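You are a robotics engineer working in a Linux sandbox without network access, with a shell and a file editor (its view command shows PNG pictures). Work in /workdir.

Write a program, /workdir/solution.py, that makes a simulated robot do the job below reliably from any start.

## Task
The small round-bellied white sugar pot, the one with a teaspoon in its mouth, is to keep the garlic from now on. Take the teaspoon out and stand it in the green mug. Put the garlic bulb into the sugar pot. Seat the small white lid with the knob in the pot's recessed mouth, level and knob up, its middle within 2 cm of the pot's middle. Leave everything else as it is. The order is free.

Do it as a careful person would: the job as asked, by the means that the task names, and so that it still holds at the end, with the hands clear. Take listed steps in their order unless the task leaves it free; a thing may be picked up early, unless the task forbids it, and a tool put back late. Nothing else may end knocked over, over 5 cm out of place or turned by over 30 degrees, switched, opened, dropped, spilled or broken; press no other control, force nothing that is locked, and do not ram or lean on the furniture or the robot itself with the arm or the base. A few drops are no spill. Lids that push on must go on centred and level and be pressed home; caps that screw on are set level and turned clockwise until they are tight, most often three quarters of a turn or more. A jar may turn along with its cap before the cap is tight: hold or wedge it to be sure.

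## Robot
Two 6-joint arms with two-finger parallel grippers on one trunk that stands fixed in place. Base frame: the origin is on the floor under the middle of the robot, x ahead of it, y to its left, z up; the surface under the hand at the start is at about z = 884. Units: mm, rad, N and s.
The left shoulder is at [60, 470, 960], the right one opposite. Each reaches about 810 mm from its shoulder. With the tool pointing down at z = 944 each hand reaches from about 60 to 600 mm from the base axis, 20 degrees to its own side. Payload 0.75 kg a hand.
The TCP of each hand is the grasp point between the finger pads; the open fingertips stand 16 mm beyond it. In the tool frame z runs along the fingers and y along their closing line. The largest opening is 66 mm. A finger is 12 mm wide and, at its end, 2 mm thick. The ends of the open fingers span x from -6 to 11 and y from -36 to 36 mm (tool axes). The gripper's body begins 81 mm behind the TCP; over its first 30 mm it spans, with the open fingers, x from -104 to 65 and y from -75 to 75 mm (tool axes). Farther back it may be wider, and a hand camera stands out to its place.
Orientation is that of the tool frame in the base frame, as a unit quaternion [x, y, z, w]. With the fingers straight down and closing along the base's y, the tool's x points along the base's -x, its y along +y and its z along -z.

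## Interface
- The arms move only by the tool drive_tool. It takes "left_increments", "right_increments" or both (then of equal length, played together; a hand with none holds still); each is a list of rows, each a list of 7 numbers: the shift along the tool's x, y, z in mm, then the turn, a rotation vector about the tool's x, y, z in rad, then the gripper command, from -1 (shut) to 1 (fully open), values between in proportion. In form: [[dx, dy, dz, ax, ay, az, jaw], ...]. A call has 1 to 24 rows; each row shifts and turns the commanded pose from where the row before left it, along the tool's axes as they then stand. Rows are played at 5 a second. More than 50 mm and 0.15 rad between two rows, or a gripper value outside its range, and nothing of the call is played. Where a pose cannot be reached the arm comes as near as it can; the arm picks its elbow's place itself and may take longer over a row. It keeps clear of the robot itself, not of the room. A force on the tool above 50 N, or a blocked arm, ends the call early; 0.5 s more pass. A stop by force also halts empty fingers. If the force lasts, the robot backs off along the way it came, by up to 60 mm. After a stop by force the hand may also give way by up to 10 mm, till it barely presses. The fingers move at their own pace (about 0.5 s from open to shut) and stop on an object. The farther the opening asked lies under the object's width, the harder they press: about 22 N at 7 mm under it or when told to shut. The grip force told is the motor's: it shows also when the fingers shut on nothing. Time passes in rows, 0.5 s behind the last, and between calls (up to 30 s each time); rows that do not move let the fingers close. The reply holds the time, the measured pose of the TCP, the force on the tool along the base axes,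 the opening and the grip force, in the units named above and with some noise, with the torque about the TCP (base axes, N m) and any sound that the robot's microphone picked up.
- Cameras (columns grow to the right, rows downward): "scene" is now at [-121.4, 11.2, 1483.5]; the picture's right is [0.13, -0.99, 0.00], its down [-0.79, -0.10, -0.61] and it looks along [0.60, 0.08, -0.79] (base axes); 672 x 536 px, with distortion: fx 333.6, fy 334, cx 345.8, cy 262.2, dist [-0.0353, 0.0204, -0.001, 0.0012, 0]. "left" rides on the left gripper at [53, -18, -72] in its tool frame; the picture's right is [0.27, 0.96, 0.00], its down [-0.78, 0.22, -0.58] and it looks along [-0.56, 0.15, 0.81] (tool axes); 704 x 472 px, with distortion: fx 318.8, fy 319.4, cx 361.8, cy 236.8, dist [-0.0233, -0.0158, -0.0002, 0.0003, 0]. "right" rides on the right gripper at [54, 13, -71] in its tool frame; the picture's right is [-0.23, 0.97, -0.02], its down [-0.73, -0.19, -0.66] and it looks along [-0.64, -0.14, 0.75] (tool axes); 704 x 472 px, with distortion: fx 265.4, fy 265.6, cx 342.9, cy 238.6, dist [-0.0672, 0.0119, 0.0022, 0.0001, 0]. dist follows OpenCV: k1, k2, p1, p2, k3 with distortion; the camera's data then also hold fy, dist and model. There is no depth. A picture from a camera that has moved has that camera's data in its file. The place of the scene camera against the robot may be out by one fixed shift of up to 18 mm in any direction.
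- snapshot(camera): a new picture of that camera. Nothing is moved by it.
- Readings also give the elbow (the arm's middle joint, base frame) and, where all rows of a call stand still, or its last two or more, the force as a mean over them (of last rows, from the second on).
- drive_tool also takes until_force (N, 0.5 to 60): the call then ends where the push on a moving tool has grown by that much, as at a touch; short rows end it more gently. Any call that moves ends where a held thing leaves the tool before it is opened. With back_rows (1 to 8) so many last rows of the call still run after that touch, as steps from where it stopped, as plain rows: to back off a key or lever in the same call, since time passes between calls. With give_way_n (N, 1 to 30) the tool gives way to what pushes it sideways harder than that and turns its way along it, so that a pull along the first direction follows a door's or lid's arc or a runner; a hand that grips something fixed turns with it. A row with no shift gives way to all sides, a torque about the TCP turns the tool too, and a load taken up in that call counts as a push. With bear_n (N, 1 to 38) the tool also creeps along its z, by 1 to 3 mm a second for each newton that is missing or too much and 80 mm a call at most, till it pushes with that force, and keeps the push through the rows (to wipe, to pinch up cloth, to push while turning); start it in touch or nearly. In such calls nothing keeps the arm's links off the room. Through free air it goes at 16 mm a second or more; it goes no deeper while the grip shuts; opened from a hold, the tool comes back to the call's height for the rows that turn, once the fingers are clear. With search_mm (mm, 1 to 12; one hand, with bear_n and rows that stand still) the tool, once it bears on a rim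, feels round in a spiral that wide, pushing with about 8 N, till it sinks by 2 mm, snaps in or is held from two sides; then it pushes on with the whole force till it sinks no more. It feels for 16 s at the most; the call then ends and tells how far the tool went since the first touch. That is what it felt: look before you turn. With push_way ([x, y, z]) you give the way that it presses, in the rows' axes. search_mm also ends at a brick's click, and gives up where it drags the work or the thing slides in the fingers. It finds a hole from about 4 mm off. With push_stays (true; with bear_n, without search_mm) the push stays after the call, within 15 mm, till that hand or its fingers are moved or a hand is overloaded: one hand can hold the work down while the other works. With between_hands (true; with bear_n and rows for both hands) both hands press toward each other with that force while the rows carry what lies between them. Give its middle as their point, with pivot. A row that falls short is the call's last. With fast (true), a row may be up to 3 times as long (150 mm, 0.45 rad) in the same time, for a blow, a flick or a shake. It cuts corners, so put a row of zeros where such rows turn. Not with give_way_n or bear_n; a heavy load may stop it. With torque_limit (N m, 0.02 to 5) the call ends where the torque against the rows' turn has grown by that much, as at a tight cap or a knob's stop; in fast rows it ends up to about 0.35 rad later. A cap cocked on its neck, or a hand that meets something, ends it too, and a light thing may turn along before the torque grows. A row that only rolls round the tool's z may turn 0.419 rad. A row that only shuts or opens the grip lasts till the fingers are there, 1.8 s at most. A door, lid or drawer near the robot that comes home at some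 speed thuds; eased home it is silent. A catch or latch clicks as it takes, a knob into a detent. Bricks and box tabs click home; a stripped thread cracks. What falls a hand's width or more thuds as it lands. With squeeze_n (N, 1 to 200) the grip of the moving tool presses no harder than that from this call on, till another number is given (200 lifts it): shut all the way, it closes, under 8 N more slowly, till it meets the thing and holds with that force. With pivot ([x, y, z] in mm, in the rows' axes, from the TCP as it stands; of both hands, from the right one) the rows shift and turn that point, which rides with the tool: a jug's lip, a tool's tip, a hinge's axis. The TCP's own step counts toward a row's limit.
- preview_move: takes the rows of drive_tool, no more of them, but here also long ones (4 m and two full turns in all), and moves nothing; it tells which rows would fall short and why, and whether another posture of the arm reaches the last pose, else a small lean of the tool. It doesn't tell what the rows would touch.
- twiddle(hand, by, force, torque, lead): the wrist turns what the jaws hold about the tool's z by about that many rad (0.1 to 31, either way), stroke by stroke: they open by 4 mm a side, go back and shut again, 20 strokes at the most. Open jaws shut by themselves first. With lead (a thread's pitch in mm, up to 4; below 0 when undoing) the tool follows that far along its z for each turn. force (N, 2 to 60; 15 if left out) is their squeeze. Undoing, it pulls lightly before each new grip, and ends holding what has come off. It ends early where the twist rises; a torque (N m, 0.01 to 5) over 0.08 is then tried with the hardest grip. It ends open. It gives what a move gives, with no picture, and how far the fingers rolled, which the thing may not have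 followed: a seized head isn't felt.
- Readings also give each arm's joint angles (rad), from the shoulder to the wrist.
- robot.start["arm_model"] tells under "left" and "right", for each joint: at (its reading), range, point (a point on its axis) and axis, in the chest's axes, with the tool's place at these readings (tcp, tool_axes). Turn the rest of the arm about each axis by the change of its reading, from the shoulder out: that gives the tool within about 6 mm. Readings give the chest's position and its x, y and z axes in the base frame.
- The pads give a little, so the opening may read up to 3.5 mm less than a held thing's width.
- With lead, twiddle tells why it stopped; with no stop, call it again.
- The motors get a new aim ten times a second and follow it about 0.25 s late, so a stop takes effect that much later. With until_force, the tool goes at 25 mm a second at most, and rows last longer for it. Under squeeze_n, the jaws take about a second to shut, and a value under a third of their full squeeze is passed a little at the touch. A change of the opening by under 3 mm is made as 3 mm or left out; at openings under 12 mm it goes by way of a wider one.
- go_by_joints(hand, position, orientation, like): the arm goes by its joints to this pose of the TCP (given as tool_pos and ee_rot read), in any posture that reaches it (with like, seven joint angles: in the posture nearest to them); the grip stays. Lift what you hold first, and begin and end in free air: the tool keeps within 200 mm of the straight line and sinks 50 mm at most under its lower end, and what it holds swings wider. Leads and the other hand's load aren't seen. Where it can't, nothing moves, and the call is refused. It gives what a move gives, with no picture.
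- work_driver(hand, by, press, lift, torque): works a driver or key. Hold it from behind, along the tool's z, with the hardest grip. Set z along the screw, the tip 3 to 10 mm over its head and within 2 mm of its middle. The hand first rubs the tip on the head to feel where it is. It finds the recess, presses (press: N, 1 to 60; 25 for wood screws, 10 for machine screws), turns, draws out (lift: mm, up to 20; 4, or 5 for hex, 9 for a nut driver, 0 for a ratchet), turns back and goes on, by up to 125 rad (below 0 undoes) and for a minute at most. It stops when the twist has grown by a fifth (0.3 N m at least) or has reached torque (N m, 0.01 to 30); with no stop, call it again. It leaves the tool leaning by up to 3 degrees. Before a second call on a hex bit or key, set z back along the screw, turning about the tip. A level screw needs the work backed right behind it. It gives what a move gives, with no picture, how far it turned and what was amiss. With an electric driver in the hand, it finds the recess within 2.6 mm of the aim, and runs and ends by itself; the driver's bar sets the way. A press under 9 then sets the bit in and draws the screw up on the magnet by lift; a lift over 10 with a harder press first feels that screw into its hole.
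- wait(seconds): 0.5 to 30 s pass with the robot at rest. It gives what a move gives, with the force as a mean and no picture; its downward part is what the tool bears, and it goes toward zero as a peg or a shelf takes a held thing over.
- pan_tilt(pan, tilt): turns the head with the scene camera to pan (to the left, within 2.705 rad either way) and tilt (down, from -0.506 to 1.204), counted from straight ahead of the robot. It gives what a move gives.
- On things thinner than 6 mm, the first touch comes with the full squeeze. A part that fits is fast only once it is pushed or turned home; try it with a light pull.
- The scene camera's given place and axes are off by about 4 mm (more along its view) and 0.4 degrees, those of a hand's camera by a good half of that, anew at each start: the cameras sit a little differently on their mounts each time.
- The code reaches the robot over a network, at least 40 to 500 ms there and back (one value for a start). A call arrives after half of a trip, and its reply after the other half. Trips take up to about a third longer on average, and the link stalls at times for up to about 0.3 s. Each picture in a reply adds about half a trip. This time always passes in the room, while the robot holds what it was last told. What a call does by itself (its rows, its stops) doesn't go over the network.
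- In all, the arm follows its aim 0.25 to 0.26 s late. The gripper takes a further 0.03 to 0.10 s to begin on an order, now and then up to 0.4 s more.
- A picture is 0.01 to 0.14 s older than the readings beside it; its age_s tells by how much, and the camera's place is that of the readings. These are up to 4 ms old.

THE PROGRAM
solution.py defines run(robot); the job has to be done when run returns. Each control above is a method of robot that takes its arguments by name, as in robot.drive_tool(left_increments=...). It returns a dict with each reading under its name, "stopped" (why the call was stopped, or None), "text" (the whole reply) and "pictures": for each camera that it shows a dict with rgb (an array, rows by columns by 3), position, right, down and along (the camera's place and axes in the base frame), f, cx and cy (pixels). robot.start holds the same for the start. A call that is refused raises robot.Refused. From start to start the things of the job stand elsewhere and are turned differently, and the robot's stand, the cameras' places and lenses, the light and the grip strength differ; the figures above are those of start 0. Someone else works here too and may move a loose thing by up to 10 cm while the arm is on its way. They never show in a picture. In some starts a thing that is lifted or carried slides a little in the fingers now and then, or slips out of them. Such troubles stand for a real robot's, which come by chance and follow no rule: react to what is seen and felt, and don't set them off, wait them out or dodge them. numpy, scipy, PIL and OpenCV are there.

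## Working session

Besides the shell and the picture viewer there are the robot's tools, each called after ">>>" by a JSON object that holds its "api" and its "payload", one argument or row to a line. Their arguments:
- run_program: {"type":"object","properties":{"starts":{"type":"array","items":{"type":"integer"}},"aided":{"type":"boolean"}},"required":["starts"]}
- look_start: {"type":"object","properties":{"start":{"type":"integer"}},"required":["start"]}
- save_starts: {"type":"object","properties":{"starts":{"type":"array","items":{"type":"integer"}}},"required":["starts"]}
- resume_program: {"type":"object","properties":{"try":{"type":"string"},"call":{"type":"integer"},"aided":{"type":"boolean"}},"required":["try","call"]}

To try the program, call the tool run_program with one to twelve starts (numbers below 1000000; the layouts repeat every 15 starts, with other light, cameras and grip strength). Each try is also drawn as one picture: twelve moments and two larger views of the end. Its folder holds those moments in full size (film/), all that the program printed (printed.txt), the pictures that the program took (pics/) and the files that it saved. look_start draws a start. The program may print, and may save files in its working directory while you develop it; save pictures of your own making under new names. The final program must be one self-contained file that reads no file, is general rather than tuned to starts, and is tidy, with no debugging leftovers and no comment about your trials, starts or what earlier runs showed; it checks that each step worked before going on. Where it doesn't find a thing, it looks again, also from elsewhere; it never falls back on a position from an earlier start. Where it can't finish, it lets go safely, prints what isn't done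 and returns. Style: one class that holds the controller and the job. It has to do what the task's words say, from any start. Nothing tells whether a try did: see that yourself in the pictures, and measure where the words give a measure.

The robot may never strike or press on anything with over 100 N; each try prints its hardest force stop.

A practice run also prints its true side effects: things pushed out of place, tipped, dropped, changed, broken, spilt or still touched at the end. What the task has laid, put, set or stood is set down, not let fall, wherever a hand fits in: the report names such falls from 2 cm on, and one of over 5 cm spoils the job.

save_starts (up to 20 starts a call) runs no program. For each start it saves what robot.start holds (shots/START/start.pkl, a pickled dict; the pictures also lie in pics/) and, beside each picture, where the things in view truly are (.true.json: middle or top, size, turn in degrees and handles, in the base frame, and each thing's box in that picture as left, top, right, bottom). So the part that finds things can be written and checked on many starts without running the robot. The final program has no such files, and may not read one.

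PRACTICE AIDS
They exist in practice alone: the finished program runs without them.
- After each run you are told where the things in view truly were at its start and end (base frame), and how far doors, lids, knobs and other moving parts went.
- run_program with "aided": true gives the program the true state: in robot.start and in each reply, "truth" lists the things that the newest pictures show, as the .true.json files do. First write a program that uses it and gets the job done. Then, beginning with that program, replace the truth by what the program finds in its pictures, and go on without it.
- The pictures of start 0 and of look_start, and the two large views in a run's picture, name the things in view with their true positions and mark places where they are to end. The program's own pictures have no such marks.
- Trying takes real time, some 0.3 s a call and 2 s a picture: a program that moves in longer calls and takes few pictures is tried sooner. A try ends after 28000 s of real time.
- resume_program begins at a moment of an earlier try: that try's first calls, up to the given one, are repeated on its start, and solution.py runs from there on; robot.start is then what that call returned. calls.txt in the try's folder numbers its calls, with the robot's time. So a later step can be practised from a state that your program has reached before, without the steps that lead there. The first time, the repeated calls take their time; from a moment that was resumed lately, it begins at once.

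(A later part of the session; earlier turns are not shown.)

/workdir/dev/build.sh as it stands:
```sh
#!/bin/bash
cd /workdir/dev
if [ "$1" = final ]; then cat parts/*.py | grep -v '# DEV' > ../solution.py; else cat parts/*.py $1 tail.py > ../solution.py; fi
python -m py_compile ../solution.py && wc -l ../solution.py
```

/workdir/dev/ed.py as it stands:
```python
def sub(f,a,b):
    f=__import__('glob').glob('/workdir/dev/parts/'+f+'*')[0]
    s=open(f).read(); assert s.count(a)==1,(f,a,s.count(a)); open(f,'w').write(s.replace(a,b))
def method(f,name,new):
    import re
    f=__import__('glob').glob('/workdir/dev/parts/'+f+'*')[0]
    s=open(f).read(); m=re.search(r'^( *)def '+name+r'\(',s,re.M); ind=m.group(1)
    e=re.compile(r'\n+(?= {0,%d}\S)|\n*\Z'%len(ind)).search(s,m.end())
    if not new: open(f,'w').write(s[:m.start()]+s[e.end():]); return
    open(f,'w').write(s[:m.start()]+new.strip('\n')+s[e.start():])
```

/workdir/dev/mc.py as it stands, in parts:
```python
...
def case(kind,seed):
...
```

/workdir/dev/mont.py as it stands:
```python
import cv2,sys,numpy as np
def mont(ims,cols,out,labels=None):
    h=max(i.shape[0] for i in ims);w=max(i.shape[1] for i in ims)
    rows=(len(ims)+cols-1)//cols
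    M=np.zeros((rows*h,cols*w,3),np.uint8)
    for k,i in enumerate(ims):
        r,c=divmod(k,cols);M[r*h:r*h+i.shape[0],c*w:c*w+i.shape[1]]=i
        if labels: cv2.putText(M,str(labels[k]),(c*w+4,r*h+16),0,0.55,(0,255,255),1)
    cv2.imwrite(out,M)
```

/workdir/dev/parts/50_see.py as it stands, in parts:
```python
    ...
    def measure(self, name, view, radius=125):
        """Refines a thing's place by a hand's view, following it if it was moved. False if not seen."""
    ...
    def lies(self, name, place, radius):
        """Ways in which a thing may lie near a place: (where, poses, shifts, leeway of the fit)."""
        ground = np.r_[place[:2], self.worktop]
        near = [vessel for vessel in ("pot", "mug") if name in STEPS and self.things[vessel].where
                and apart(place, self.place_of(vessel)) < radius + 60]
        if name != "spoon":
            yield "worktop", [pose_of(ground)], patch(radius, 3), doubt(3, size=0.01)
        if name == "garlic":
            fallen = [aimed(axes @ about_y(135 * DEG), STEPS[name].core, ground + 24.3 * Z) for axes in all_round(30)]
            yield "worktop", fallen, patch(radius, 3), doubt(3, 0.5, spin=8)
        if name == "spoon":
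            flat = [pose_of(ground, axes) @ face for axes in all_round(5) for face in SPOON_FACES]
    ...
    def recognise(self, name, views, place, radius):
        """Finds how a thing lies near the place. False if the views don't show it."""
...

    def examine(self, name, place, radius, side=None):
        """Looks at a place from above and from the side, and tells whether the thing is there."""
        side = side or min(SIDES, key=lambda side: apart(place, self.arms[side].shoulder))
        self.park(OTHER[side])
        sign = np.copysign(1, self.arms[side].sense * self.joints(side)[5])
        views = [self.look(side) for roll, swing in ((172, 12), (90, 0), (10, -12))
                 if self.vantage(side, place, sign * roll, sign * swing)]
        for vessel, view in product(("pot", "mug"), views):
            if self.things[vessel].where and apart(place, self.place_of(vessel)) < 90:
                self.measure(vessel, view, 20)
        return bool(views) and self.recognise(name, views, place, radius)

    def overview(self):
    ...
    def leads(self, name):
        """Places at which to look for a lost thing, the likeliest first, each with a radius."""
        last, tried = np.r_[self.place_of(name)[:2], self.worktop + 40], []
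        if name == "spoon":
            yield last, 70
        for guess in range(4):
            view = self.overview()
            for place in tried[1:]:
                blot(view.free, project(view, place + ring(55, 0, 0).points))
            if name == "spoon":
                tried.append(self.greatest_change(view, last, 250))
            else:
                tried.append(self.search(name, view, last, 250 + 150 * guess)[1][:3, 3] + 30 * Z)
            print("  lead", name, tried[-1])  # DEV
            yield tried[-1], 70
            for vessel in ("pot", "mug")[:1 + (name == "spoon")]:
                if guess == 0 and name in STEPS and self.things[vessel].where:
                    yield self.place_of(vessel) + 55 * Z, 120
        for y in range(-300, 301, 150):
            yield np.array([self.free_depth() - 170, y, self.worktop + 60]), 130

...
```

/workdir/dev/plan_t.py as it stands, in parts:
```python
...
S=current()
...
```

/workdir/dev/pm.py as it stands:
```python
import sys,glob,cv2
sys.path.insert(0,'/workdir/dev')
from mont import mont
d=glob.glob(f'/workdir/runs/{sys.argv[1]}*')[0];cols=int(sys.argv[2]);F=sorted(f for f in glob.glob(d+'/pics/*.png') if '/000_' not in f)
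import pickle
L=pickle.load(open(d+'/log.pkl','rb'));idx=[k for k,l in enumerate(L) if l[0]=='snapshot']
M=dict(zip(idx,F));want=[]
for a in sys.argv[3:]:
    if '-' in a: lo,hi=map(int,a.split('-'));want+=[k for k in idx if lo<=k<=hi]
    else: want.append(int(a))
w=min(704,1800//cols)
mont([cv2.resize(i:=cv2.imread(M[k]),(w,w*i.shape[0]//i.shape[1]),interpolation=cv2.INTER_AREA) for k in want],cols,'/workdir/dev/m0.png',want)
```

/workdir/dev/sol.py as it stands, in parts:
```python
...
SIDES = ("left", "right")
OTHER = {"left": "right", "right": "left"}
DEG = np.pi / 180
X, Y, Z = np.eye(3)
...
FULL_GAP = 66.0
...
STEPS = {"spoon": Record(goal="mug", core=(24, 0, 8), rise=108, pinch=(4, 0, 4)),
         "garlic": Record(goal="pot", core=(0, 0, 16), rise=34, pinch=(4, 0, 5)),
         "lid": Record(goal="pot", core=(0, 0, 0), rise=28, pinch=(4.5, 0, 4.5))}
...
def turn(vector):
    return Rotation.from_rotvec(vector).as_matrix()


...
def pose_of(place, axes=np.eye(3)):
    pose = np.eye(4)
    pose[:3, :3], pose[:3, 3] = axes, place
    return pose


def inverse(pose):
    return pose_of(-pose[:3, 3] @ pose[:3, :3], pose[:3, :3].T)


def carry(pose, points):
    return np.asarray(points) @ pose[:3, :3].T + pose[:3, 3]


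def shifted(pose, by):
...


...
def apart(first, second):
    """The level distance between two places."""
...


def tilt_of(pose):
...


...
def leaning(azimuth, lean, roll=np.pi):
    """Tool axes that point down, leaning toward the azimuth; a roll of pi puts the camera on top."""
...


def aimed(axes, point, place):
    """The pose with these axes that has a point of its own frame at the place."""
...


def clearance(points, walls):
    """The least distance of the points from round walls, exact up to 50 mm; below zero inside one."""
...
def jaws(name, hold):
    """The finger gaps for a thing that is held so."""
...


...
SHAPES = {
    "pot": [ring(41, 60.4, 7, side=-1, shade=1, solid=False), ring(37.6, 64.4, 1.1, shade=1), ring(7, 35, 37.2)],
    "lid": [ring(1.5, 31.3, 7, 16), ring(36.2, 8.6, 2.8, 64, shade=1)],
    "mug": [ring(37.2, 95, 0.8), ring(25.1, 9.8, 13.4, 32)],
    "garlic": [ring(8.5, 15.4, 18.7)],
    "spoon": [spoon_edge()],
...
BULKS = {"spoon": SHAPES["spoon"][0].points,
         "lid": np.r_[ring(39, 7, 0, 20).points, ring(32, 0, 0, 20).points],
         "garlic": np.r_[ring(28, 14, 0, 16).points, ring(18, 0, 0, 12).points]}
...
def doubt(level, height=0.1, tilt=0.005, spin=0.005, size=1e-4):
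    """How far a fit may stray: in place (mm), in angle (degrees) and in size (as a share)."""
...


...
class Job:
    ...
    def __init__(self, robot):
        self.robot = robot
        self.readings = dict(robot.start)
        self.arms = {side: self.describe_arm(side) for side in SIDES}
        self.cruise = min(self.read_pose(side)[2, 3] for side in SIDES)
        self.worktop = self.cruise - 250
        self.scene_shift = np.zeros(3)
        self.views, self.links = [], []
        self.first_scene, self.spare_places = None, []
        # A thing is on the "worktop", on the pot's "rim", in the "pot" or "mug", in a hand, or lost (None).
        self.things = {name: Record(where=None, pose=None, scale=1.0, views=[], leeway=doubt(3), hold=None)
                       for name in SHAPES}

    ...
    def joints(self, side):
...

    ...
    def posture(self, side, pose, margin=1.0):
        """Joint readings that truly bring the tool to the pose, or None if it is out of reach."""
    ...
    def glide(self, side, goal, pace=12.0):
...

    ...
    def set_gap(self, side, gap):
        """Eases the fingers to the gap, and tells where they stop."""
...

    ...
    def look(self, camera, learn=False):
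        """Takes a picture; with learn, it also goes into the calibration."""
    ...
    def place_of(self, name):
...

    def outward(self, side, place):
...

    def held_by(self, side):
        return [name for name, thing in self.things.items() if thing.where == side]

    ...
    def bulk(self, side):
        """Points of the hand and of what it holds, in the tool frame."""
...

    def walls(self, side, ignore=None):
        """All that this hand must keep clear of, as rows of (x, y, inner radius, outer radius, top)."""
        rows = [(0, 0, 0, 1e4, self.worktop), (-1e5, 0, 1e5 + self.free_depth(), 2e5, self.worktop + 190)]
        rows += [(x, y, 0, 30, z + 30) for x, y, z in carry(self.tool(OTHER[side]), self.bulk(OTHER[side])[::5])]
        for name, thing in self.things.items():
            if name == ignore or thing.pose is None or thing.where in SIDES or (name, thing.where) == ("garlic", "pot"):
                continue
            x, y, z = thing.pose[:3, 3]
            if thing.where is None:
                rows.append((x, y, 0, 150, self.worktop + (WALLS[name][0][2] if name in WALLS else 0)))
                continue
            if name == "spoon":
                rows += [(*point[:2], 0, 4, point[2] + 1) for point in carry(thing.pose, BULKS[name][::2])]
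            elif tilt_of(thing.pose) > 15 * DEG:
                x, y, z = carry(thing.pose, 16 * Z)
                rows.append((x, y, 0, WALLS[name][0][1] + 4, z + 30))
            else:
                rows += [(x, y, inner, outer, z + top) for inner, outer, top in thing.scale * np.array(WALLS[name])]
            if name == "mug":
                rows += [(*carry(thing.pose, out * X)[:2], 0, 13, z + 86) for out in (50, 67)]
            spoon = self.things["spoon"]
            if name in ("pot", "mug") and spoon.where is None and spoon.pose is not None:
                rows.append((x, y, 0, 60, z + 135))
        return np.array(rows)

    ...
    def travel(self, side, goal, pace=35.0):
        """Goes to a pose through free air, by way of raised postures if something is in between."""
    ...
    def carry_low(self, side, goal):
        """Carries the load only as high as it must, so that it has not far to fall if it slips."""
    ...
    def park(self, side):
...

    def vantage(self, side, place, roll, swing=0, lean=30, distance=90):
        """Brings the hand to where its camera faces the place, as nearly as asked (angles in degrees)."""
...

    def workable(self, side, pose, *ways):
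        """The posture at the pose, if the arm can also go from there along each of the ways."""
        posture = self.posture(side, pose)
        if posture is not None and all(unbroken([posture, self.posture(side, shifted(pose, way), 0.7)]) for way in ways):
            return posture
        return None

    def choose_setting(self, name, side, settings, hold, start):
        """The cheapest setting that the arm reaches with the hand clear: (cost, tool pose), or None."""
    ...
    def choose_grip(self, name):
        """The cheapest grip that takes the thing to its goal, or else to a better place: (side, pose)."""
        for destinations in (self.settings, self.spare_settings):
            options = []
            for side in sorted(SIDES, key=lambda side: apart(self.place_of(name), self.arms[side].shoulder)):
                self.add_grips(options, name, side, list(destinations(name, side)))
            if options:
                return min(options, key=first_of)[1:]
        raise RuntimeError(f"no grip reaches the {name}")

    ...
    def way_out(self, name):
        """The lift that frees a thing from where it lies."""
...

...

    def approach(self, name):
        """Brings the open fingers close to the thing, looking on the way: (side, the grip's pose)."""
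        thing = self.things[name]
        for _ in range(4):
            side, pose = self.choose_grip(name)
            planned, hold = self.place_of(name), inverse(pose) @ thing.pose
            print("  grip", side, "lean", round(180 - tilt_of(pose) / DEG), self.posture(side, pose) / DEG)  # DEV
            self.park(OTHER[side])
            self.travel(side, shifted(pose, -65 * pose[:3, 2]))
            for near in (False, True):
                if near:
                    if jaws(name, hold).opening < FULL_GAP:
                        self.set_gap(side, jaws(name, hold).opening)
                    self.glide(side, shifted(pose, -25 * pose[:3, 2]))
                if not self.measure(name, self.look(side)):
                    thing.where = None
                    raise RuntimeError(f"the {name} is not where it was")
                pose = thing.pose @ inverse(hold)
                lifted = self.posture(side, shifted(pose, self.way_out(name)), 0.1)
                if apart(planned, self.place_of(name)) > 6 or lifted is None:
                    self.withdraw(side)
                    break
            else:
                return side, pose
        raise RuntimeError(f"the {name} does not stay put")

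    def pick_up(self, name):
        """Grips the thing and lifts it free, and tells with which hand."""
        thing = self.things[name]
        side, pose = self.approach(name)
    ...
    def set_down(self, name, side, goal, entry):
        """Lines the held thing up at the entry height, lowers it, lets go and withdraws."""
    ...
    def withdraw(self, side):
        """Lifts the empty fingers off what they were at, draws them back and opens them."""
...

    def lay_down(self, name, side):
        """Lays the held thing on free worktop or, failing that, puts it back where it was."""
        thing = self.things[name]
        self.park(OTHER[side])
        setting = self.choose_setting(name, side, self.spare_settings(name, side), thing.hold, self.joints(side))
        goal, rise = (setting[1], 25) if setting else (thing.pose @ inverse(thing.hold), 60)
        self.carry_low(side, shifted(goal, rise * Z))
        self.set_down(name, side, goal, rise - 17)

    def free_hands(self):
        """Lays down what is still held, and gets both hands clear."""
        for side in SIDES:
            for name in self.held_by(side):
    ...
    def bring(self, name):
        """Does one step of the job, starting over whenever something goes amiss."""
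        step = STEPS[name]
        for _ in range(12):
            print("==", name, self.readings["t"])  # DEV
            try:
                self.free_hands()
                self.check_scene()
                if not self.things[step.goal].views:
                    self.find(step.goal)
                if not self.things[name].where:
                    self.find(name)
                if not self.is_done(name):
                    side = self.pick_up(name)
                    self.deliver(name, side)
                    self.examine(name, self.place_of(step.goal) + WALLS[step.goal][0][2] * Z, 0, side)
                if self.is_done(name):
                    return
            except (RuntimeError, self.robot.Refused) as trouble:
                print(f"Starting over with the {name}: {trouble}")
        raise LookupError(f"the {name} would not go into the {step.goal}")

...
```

>>> {"api": "run_program", "payload": {
  "starts": [30,32,34,38,39,43],
  "aided": true
}}

```text
start 30: the program ran to its end; ended at 514 s after 280 calls; force stops 0; side effects: none; picture: runs/020_start30/film.png
truly, at the start (base frame, mm): teaspoon middle [390.0, 26.0, 953.0], turned -73.0 degrees; garlic bulb middle [349.0, 197.0, 909.0], turned -63.0 degrees; sugar bowl middle [390.0, 26.0, 916.0], turned -73.0 degrees; sugar bowl lid middle [360.0, -178.0, 902.0], turned 7.0 degrees; mug middle [484.0, 171.0, 930.0], turned 84.0 degrees; dial middle [532.0, -191.0, 931.0], turned to 0.0 degrees (shut 0.0, open 355.0); kitchen timer middle [532.0, -191.0, 901.0], turned -123.0 degrees
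truly, at the end (base frame, mm): teaspoon middle [488.0, 147.0, 947.0], turned 138.0 degrees; mug top [482.0, 154.0, 891.0], turned 84.0 degrees; garlic bulb middle [389.0, 35.0, 917.0], turned -137.0 degrees; sugar bowl middle [391.0, 37.0, 916.0], turned -73.0 degrees; sugar bowl lid middle [391.0, 36.0, 959.0], turned 92.0 degrees; kitchen scale tare button middle [597.0, -399.0, 907.0], slid to -0.0 (shut 0.0, open 1.0); left hot plate heat dial middle [626.0, 521.0, 926.0], turned to 210.0 degrees (shut 210.0, open 0.0); mug middle [484.0, 171.0, 930.0], turned 84.0 degrees; dial middle [532.0, -191.0, 931.0], turned to 0.0 degrees (shut 0.0, open 355.0); hot plate plug middle [599.0, 776.0, 1060.0], turned 3.0 degrees; right hot plate heat dial middle [638.0, 297.0, 926.0], turned to 210.0 degrees (shut 210.0, open 0.0); kitchen timer middle [532.0, -191.0, 901.0], turned -123.0 degrees
truly, parts that move: dial turns from 0 (shut) to 355 (open) degrees: 0 at the start, 0 to 0 on the way, 0 at the end; right hot plate heat dial turns from 210 (shut) to 0 (open) degrees: 210 at the start, 210 to 210 on the way, 210 at the end; left hot plate heat dial turns from 210 (shut) to 0 (open) degrees: 210 at the start, 210 to 210 on the way, 210 at the end; kitchen scale tare button slides from 0 (shut) to 1 (open) mm: -0 at the start, -0 to -0 on the way, -0 at the end; left unit top drawer slides from 0 (shut) to 371 (open) mm: 0 at the start, 0 to 0 on the way, 0 at the end
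cpu 63

start 32: the program ran to its end; ended at 738 s after 219 calls; force stops 0; side effects: none; picture: runs/020_start32/film.png
truly, at the start (base frame, mm): teaspoon middle [483.0, -42.0, 997.0], turned -102.0 degrees; mug top [605.0, 85.0, 932.0], turned 59.0 degrees; garlic bulb middle [500.0, 75.0, 951.0], turned 117.0 degrees; sugar bowl middle [483.0, -42.0, 958.0], turned -102.0 degrees; sugar bowl lid middle [529.0, -262.0, 943.0], turned -57.0 degrees; mug middle [615.0, 100.0, 973.0], turned 59.0 degrees
truly, at the end (base frame, mm): teaspoon middle [476.0, -22.0, 982.0], turned -85.0 degrees; mug top [605.0, 85.0, 932.0], turned 59.0 degrees; garlic bulb middle [500.0, 75.0, 951.0], turned 117.0 degrees; sugar bowl middle [482.0, -46.0, 958.0], turned -102.0 degrees; sugar bowl lid middle [529.0, -262.0, 943.0], turned -57.0 degrees; kitchen scale tare button middle [619.0, -583.0, 949.0], slid to -0.0 (shut 0.0, open 2.0)
truly, parts that move: dial turns from 0 (shut) to 355 (open) degrees: 0 at the start, 0 to 0 on the way, 0 at the end; right hot plate heat dial turns from 210 (shut) to 0 (open) degrees: 210 at the start, 210 to 210 on the way, 210 at the end; kitchen scale tare button slides from 0 (shut) to 2 (open) mm: -0 at the start, -0 to -0 on the way, -0 at the end; left hot plate heat dial turns from 210 (shut) to 0 (open) degrees: 210 at the start, 210 to 210 on the way, 210 at the end; left unit top drawer slides from 0 (shut) to 389 (open) mm: 0 at the start, 0 to 0 on the way, 0 at the end
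cpu 221

start 34: the program ran to its end; ended at 497 s after 271 calls; force stops 0; side effects: none; picture: runs/020_start34/film.png
truly, at the start (base frame, mm): teaspoon middle [386.0, -27.0, 978.0], turned -92.0 degrees; mug top [497.0, 162.0, 915.0], turned -82.0 degrees; garlic bulb middle [333.0, 193.0, 933.0], turned 104.0 degrees; sugar bowl middle [386.0, -28.0, 940.0], turned -92.0 degrees; sugar bowl lid middle [338.0, -301.0, 926.0], turned -76.0 degrees; mug middle [499.0, 144.0, 955.0], turned -82.0 degrees; dial middle [578.0, -251.0, 955.0], turned to 0.0 degrees (shut 0.0, open 355.0); kitchen timer middle [578.0, -251.0, 925.0], turned -67.0 degrees; right hot plate heat dial middle [635.0, 226.0, 951.0], turned to 210.0 degrees (shut 210.0, open 0.0)
truly, at the end (base frame, mm): teaspoon middle [502.0, 155.0, 972.0], turned 141.0 degrees; mug top [497.0, 162.0, 915.0], turned -82.0 degrees; garlic bulb middle [384.0, -28.0, 941.0], turned 61.0 degrees; sugar bowl middle [385.0, -28.0, 940.0], turned -92.0 degrees; sugar bowl lid middle [384.0, -28.0, 985.0], turned -45.0 degrees; kitchen scale tare button middle [523.0, -516.0, 932.0], slid to -0.0 (shut 0.0, open 2.0); left hot plate heat dial middle [643.0, 456.0, 951.0], turned to 210.0 degrees (shut 210.0, open 0.0); dial middle [578.0, -251.0, 955.0], turned to 0.0 degrees (shut 0.0, open 355.0); hot plate plug middle [639.0, 719.0, 1088.0], turned -2.0 degrees; kitchen scale middle [633.0, -432.0, 936.0], turned -81.0 degrees; kitchen timer middle [578.0, -251.0, 925.0], turned -67.0 degrees; mug middle [499.0, 144.0, 955.0], turned -82.0 degrees
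truly, parts that move: dial turns from 0 (shut) to 355 (open) degrees: 0 at the start, 0 to 0 on the way, 0 at the end; right hot plate heat dial turns from 210 (shut) to 0 (open) degrees: 210 at the start, 210 to 210 on the way, 210 at the end; left hot plate heat dial turns from 210 (shut) to 0 (open) degrees: 210 at the start, 210 to 210 on the way, 210 at the end; kitchen scale tare button slides from 0 (shut) to 2 (open) mm: -0 at the start, -0 to -0 on the way, -0 at the end; left unit top drawer slides from 0 (shut) to 380 (open) mm: 0 at the start, 0 to 0 on the way, 0 at the end; left unit second drawer slides from 0 (shut) to 380 (open) mm: 26.6 at the start, 26.6 to 26.6 on the way, 26.6 at the end
cpu 58

start 38: the program ran to its end; ended at 580 s after 158 calls; force stops 0; side effects: teaspoon was dropped, not set down; picture: runs/020_start38/film.png
truly, at the start (base frame, mm): teaspoon middle [424.0, -20.0, 965.0], turned -79.0 degrees; mug top [543.0, 121.0, 902.0], turned 13.0 degrees; garlic bulb middle [433.0, 195.0, 921.0], turned -171.0 degrees; sugar bowl middle [424.0, -20.0, 927.0], turned -79.0 degrees; sugar bowl lid middle [377.0, -165.0, 913.0], turned 151.0 degrees; mug middle [560.0, 125.0, 942.0], turned 13.0 degrees; dial middle [578.0, -228.0, 942.0], turned to 0.0 degrees (shut 0.0, open 355.0); kitchen timer middle [578.0, -228.0, 912.0], turned -44.0 degrees
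truly, at the end (base frame, mm): teaspoon middle [600.0, 16.0, 904.0], turned 153.0 degrees; mug top [543.0, 121.0, 902.0], turned 13.0 degrees; garlic bulb middle [433.0, 195.0, 921.0], turned -171.0 degrees; sugar bowl middle [425.0, -20.0, 927.0], turned -79.0 degrees; sugar bowl lid middle [377.0, -165.0, 913.0], turned 151.0 degrees; kitchen scale tare button middle [599.0, -447.0, 919.0], slid to -0.0 (shut 0.0, open 1.0); left hot plate heat dial middle [645.0, 467.0, 938.0], turned to 210.0 degrees (shut 210.0, open 0.0); dial middle [578.0, -228.0, 942.0], turned to 0.0 degrees (shut 0.0, open 355.0); kitchen timer middle [578.0, -228.0, 912.0], turned -44.0 degrees
truly, parts that move: dial turns from 0 (shut) to 355 (open) degrees: 0 at the start, 0 to 0 on the way, 0 at the end; right hot plate heat dial turns from 210 (shut) to 0 (open) degrees: 210 at the start, 210 to 210 on the way, 210 at the end; left hot plate heat dial turns from 210 (shut) to 0 (open) degrees: 210 at the start, 210 to 210 on the way, 210 at the end; kitchen scale tare button slides from 0 (shut) to 1 (open) mm: -0 at the start, -0 to -0 on the way, -0 at the end; left unit top drawer slides from 0 (shut) to 371 (open) mm: 0 at the start, 0 to 0 on the way, 0 at the end
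cpu 336

start 39: the program ran to its end; ended at 226 s after 95 calls; force stops 0; side effects: teaspoon is still touched; picture: runs/020_start39/film.png
truly, at the start (base frame, mm): teaspoon middle [472.0, -16.0, 973.0], turned -84.0 degrees; mug top [542.0, 199.0, 910.0], turned -11.0 degrees; garlic bulb middle [444.0, 147.0, 928.0], turned -178.0 degrees; sugar bowl middle [472.0, -16.0, 935.0], turned -84.0 degrees; sugar bowl lid middle [491.0, -192.0, 921.0], turned 123.0 degrees; mug middle [559.0, 195.0, 950.0], turned -11.0 degrees; dial middle [609.0, -224.0, 950.0], turned to 0.0 degrees (shut 0.0, open 355.0); kitchen timer middle [609.0, -224.0, 920.0], turned -91.0 degrees
truly, at the end (base frame, mm): teaspoon middle [267.0, -468.0, 1154.0], turned 169.0 degrees; mug top [542.0, 199.0, 910.0], turned -11.0 degrees; garlic bulb middle [444.0, 147.0, 928.0], turned -178.0 degrees; sugar bowl middle [473.0, -16.0, 935.0], turned -86.0 degrees; sugar bowl lid middle [491.0, -192.0, 921.0], turned 123.0 degrees; kitchen scale tare button middle [627.0, -461.0, 927.0], slid to -0.0 (shut 0.0, open 2.0); mug middle [559.0, 195.0, 950.0], turned -11.0 degrees
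truly, parts that move: dial turns from 0 (shut) to 355 (open) degrees: 0 at the start, 0 to 0 on the way, 0 at the end; kitchen scale tare button slides from 0 (shut) to 2 (open) mm: -0 at the start, -0 to -0 on the way, -0 at the end; right hot plate heat dial turns from 210 (shut) to 0 (open) degrees: 210 at the start, 210 to 210 on the way, 210 at the end; left hot plate heat dial turns from 210 (shut) to 0 (open) degrees: 210 at the start, 210 to 210 on the way, 210 at the end; left unit top drawer slides from 0 (shut) to 380 (open) mm: 63.8 at the start, 63.8 to 63.8 on the way, 63.8 at the end
cpu 48

start 43: the program ran to its end; ended at 522 s after 267 calls; force stops 0; side effects: none; picture: runs/020_start43/film.png
truly, at the start (base frame, mm): teaspoon middle [473.0, -32.0, 956.0], turned -80.0 degrees; mug top [558.0, 206.0, 894.0], turned -69.0 degrees; garlic bulb middle [443.0, 117.0, 912.0], turned -59.0 degrees; sugar bowl middle [473.0, -33.0, 918.0], turned -80.0 degrees; sugar bowl lid middle [430.0, -296.0, 904.0], turned 42.0 degrees; mug middle [564.0, 189.0, 933.0], turned -69.0 degrees; dial middle [644.0, -251.0, 933.0], turned to 0.0 degrees (shut 0.0, open 355.0); kitchen timer middle [644.0, -251.0, 904.0], turned -112.0 degrees
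truly, at the end (base frame, mm): teaspoon middle [570.0, 195.0, 953.0], turned 148.0 degrees; mug top [558.0, 206.0, 894.0], turned -69.0 degrees; garlic bulb middle [478.0, -39.0, 910.0], turned 52.0 degrees; sugar bowl middle [473.0, -33.0, 918.0], turned -80.0 degrees; sugar bowl lid middle [472.0, -33.0, 961.0], turned 67.0 degrees; kitchen scale tare button middle [579.0, -477.0, 910.0], slid to -0.0 (shut 0.0, open 1.0); mug middle [564.0, 189.0, 933.0], turned -69.0 degrees
truly, parts that move: dial turns from 0 (shut) to 355 (open) degrees: 0 at the start, 0 to 0 on the way, 0 at the end; kitchen scale tare button slides from 0 (shut) to 1 (open) mm: -0 at the start, -0 to -0 on the way, -0 at the end; right hot plate heat dial turns from 210 (shut) to 0 (open) degrees: 210 at the start, 210 to 210 on the way, 210 at the end; left hot plate heat dial turns from 210 (shut) to 0 (open) degrees: 210 at the start, 210 to 210 on the way, 210 at the end; left unit top drawer slides from 0 (shut) to 370 (open) mm: 0 at the start, 0 to 0 on the way, 0 at the end; left unit second drawer slides from 0 (shut) to 370 (open) mm: 0 at the start, 0 to 0 on the way, 0 at the end
cpu 58
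```

```bash
cd /workdir; cat > dev/o.sh <<'E'
#!/bin/bash
# o.sh RUN_startK : the log from the first DROP/Starting on, shortened
sed 's/\[\([0-9]*\) \(left\|right\|scene\)\] */\1 /g' /workdir/runs/$1/out.txt | sed -n '/DROP\|Starting/,$p' | grep -v "check \|settled\|measure pot\|measure mug\|^==\|let go" | tr -d "(',)" | tr -s ' ' | cut -c1-130 | awk '{k=$0; sub(/^[0-9 ]*/,"",k)} k!=p{print} {p=k}'
E
chmod +x dev/o.sh; for s in 32 38 39; do echo "#### $s"; dev/o.sh 020_start$s | head -34; done; echo; dev/o.sh 020_start43 | grep -i "garlic"
```

```text
#### 32
DROP spoon 1 26 [478.83 -29.6 141.74] pot [480.5 -39.86] gap 0.0
 recognise spoon [worktop 0.0 pot 0.72 rim 0.33] [471.75 -13.28 52.57] tilt 47.4
truth array[476. -22. 56.91] 45 -85.0 call 72
 grip left lean 68 [ 36.01 25.56 86.21 80.98 40.16 -88.51]
76 measure spoon left [472.11 -11.68 977.65] [0.37 1.59] 0.25
Starting over with the spoon: the spoon is not where it was
 recognise spoon [worktop 0.0 pot 0.78 rim 0.34] [472.46 -14.22 50.74] tilt 47.9
truth array[476. -22. 56.91] 45 -85.0 call 86
 grip left lean 67 [ 36.26 25.78 85.68 79.63 39.84 -88.74]
90 measure spoon left [471.54 -8.88 975.82] [-0.91 5.33] 0.22
Starting over with the spoon: the spoon is not where it was
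 recognise spoon [worktop 0.0 pot 0.75 rim 0.33] [471.9 -13.64 52.22] tilt 47.1
truth array[476. -22. 56.91] 45 -85.0 call 100
 grip left lean 68 [ 35.98 25.67 86.3 81.56 40.25 -89.34]
104 measure spoon left [473.08 -13.15 977.3 ] [1.19 0.5 ] 0.2
Starting over with the spoon: the spoon is not where it was
 recognise spoon [worktop 0.0 pot 0.76 rim 0.32] [471.82 -13.21 52.54] tilt 47.3
truth array[476. -22. 56.91] 45 -85.0 call 114
 grip left lean 68 [ 36.04 25.5 86.32 81.08 40.05 -89.09]
118 measure spoon left [472.45 -10.52 977.62] [0.64 2.69] 0.21
Starting over with the spoon: the spoon is not where it was
 recognise spoon [worktop 0.0 pot 0.75 rim 0.33] [472.36 -13.59 51.39] tilt 46.5
truth array[476. -22. 56.91] 45 -85.0 call 128
 grip left lean 69 [ 35.37 26.51 85.53 82. 42.23 -90.78]
132 measure spoon left [469.47 -5.8 976.47] [-2.89 7.79] 0.26
Starting over with the spoon: the spoon is not where it was
 recognise spoon [worktop 0.0 pot 0.73 rim 0.35] [471.93 -13.87 51.71] tilt 47.5
truth array[476. -22. 56.91] 45 -85.0 call 142
 grip left lean 68 [ 36.16 25.64 86.03 80.44 39.99 -89.2 ]
146 measure spoon left [472.61 -11.95 976.79] [0.68 1.92] 0.21
Starting over with the spoon: the spoon is not where it was
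 recognise spoon [worktop 0.0 pot 0.74 rim 0.33] [472.63 -13.63 50.88] tilt 46.5
truth array[476. -22. 56.91] 45 -85.0 call 156
 grip left lean 69 [ 35.33 26.66 85.31 81.75 42.44 -91.05]
#### 38
DROP spoon 14 24 [509.29 67.5 151.79] pot [417.32 -18.69] gap 4.8
 recognise spoon [worktop -0.12 pot 0.26 rim 0.21 mug 0.33] [516.52 104.11 62.32] tilt 63.5
76 lead spoon [623.29 1.5 903.89]
79 81 83 recognise spoon [worktop -0.33] [639.87 67.69 12.76] tilt 177.0
 recognise spoon [worktop -0.32 pot 0.3 rim 0.32] [417.67 8.6 59.4 ] tilt 3.7
 recognise spoon [worktop -0.33 mug 0.28] [528.57 149.26 63.2 ] tilt 62.6
101 lead spoon [623.29 1.5 903.89]
104 106 108 recognise spoon [worktop 0.09] [606.83 8.23 -0.16] tilt 1.3
110 lead spoon [557.29 55.5 903.89]
 recognise spoon [worktop -0.32 mug 0.2] [535.05 128.24 68.82] tilt 129.4
119 lead spoon [ 551.29 -178.5 903.89]
121 123 125 recognise spoon [worktop -0.27] [ 601.55 -127.06 12.75] tilt 176.1
127 129 131 recognise spoon [worktop -0.56] [ 571.26 -371.39 12.72] tilt 176.7
133 135 137 recognise spoon [worktop -0.02 pot 0.32 rim 0.21] [425.06 -65.15 60.43] tilt 62.2
 recognise spoon [worktop -0.06 pot 0.23 rim 0.25 mug 0.3] [532.6 90.58 68.32] tilt 66.1
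 recognise spoon [worktop -0.25 pot 0.21 rim 0.24 mug 0.3] [495.44 123.83 71.09] tilt 76.1
153 155 157 recognise spoon [worktop 0.05 mug 0.21] [518.99 132. 59.4 ] tilt 54.2
truth array[600. 16. 8.11] 176 153.0 call 157
Giving up: the spoon is nowhere to be seen
Not done: the spoon is not in the mug; the garlic is not in the pot; the lid is not in the pot
#### 39
DROP spoon 8 22 [499.63 57.25 121.8 ] pot [474.5 -22.03] gap 0.0
 recognise spoon [worktop 0.15 pot 0.53 rim 0.3] [492.39 -25.28 56.22] tilt 116.5
truth array[495. -11. 57.84] 130 -159.0 call 78
 grip right lean 47 [ 33.65 43.12 48.43 43.92 60.08 -11.08]
81 measure spoon right [492.19 -23.58 959.38] [-0.19 1.69] 0.56
84 measure spoon right [489.8 -26.03 959.75] [-3.1 -0.21] 0.31
 gap 0.0
94 hold 0.35 [ -5.55 0.3 -34.49 -0.47 36.54 -1.68] 0.0
 hold 0.54 [-7.66 6.94 6.57 86.55 4.15 31.93] 0.0
Starting over with the spoon: this grip cannot bring the spoon to the mug
Starting over with the spoon: the right arm cannot reach [ 532. -18. 1046.]
Giving up: the spoon would not go into the mug
Could not clear the hands: the right arm cannot reach [ 532. -18. 1046.]
Not done: the spoon is not in the mug; the garlic is not in the pot; the lid is not in the pot

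116 measure garlic left [444.99 123.22 887.65] [-0.44 -0.2 ] 0.63
118 measure garlic left [445.78 123.08 887.65] [ 0.44 -0.31] 0.66
DROP garlic 8 16 [467.69 18.22 84.83] pot [475.81 -26.36] gap 0.0
132 lead garlic [459.69 54.22 917.67]
 recognise garlic [worktop 0.69 worktop 0.53 pot 0.15] [459.4 54.03 -0.01] tilt 0.0
141 measure garlic left [459.39 53.35 887.66] [-0.01 -0.67] 0.67
143 measure garlic left [459.68 53.36 887.65] [ 0.28 -0.48] 0.67
DROP garlic 5 11 [472.01 -5.96 83.58] pot [475.74 -26.54] gap 0.0
158 lead garlic [452.01 138.04 917.67]
161 163 165 recognise garlic [worktop 0.53 worktop 0.77] [452.31 143.67 34.53] tilt 135.0
168 measure garlic left [452.17 142.96 922.19] [-0.14 -0.71] 0.8
170 measure garlic left [453.05 142.1 921.69] [-0.36 -0.26] 0.76
 recognise garlic [worktop -0.0 worktop -0.0 pot 0.72] [487.47 -26.72 18. ] tilt 0.0
```

```bash
cd /workdir/dev; python - <<'E'
from ed import *
method('60','approach','''
    def approach(self, name):
        """Brings the open fingers close to the thing, looking on the way: (side, the grip's pose)."""
        thing = self.things[name]
        for _ in range(4):
            side, pose = self.choose_grip(name)
            planned, hold = self.place_of(name), inverse(pose) @ thing.pose
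            print("  grip", side, "lean", round(180 - tilt_of(pose) / DEG), "at", carry(inverse(hold), STEPS[name].pinch)[0].round(), self.posture(side, pose) / DEG)  # DEV
            # What was found again just where this camera missed it is merely hard to see from here.
            hidden = thing.missed_at is not None and apart(thing.missed_at, planned) < 6
            self.park(OTHER[side])
            self.travel(side, shifted(pose, -65 * pose[:3, 2]))
            for near in (False, True):
                if near:
                    if jaws(name, hold).opening < FULL_GAP:
                        self.set_gap(side, jaws(name, hold).opening)
                    self.glide(side, shifted(pose, -25 * pose[:3, 2]))
                if not self.measure(name, self.look(side)) and not hidden:
                    thing.where, thing.missed_at = None, planned
                    raise RuntimeError(f"the {name} is not where it was")
                pose = thing.pose @ inverse(hold)
                lifted = self.posture(side, shifted(pose, self.way_out(name)), 0.1)
                if apart(planned, self.place_of(name)) > 6 or lifted is None:
                    self.withdraw(side)
                    break
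            else:
                return side, pose
        raise RuntimeError(f"the {name} does not stay put")
''')
sub('30','''        self.things = {name: Record(where=None, pose=None, scale=1.0, views=[], leeway=doubt(3), hold=None)
                       for name in SHAPES}''','''        self.things = {name: Record(where=None, pose=None, scale=1.0, views=[], leeway=doubt(3),
                                    hold=None, missed_at=None) for name in SHAPES}''')
method('60','lay_down','''
    def lay_down(self, name, side):
        """Lays the held thing on free worktop."""
        hold = self.things[name].hold
        self.park(OTHER[side])
        for settings in (self.spare_settings, self.low_settings):
            setting = self.choose_setting(name, side, settings(name, side), hold, self.joints(side))
            if setting:
                self.carry_low(side, shifted(setting[1], 25 * Z))
                return self.set_down(name, side, setting[1], 8)
        raise RuntimeError(f"there is nowhere to lay the {name} down")
''')
sub('60','''    def workable(self''','''    def low_settings(self, name, side):
        """For a held thing that cannot be laid flat: poses as near to free worktop as the hand allows."""
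        hold, points, walls = self.things[name].hold, self.bulk(side), self.walls(side)[1:]
        for place, lean, swing, roll in product(self.spare_places, range(10, 71, 15), (-40, 0, 40), range(0, 360, 30)):
            tool = aimed(leaning(self.outward(side, place) + swing * DEG, lean * DEG, roll * DEG), hold[:3, 3], place)
            height = self.worktop + 4 - carry(tool, points)[:, 2].min()
            room = clearance(carry(tool, points) + height * Z, walls)
            if room > 10:
                yield 4 * height - room + 50, shifted(tool, height * Z) @ hold

    def workable(self''')
E
./build.sh; timeout 560 python dump.py spoon 020_start38; python pm.py 020_start38 3 79 81 83 104 106 108
```

```text
1490 ../solution.py
020_start38 13 159 159
```

View /workdir/dev/m0.png

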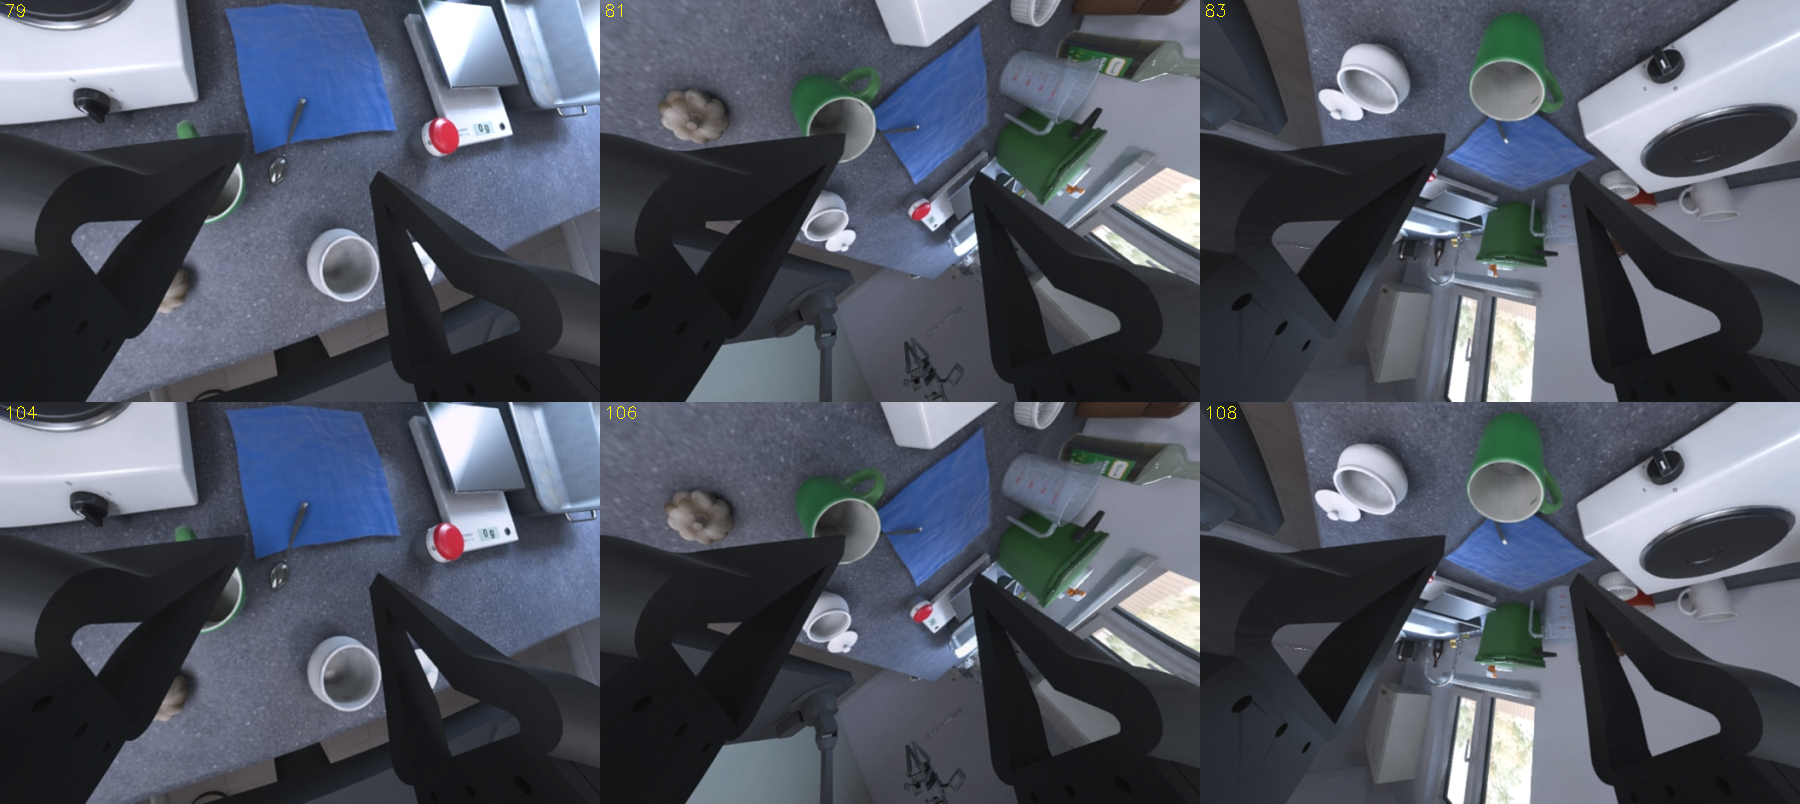

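```bash
cd /workdir/dev; python - <<'E'
from ed import *
sub('40','''    def held_by(self''','''    def nearest_first(self, place):
        return sorted(SIDES, key=lambda side: apart(place, self.arms[side].shoulder))

    def held_by(self''')
sub('60','''sorted(SIDES, key=lambda side: apart(self.place_of(name), self.arms[side].shoulder)):''','''self.nearest_first(self.place_of(name)):''')
sub('50','''    def examine(self, name, place, radius, side=None):
        """Looks at a place from above and from the side, and tells whether the thing is there."""
        side = side or min(SIDES, key=lambda side: apart(place, self.arms[side].shoulder))
        self.park(OTHER[side])
        sign = np.copysign(1, self.arms[side].sense * self.joints(side)[5])
        views = [self.look(side) for roll, swing in ((172, 12), (90, 0), (10, -12))
                 if self.vantage(side, place, sign * roll, sign * swing)]
        for vessel, view in product(("pot", "mug"), views):
            if self.things[vessel].where and apart(place, self.place_of(vessel)) < 90:
                self.measure(vessel, view, 20)
        return bool(views) and self.recognise(name, views, place, radius)
''','''    def examine(self, name, place, radius, sides=None):
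        """Looks at a place from above and from the side, hand by hand, and tells whether the thing is there."""
        for side in sides or self.nearest_first(place):
            self.park(OTHER[side])
            sign = np.copysign(1, self.arms[side].sense * self.joints(side)[5])
            views = [self.look(side) for roll, swing in ((172, 12), (90, 0), (10, -12))
                     if self.vantage(side, place, sign * roll, sign * swing)]
            for vessel, view in product(VESSELS, views):
                if self.things[vessel].where and apart(place, self.place_of(vessel)) < 90:
                    self.measure(vessel, view, 20)
            if len(views) > 1 and self.recognise(name, views, place, radius):
                return True
        return False
''')
sub('50','for place in tried[1:]:','for place in tried:')
sub('50','for guess in range(4):','for guess in range(3):')
sub('50','250 + 150 * guess','250 + 200 * guess')
sub('50','for vessel in ("pot", "mug") if','for vessel in VESSELS if')
sub('50','for vessel in ("pot", "mug")[:1','for vessel in VESSELS[:1')
sub('40','if name in ("pot", "mug") and','if name in VESSELS and')
sub('00','DEG = np.pi / 180','VESSELS = ("pot", "mug")\nDEG = np.pi / 180')
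sub('60','* Z, 0, side)','* Z, 0, (side, OTHER[side]))')
E
sed -i "s/^DROPS = .*/DROPS = {'spoon': 1, 'garlic': 0, 'lid': 1}/" x3.py; ./build.sh x3.py
cat > low_t.py <<'E'
from mc import *
for seed in range(6):
    j,n,a=case('pot',seed);side,g=j.choose_grip(n);t=j.things[n];t.hold=S.inverse(g)@t.pose@S.pose_of(0*Z,S.turn(1.5*S.X));t.where=side;j.gap=lambda s:5
    t0=time.time();r=j.choose_setting(n,side,j.low_settings(n,side),t.hold,j.posture(side,g))
    z=S.carry(r[1]@t.hold,S.BULKS[n])[:,2]-j.worktop;print(side,round(r[0]),z.min().round(),z.max().round(),round(time.time()-t0,1))
E
python low_t.py
```

```text
1523 ../solution.py
left 84 5.0 32.0 1.4
left 114 4.0 50.0 1.4
left 144 4.0 50.0 1.5
right 83 4.0 27.0 1.4
left 71 4.0 30.0 1.5
left 97 4.0 30.0 1.4
```

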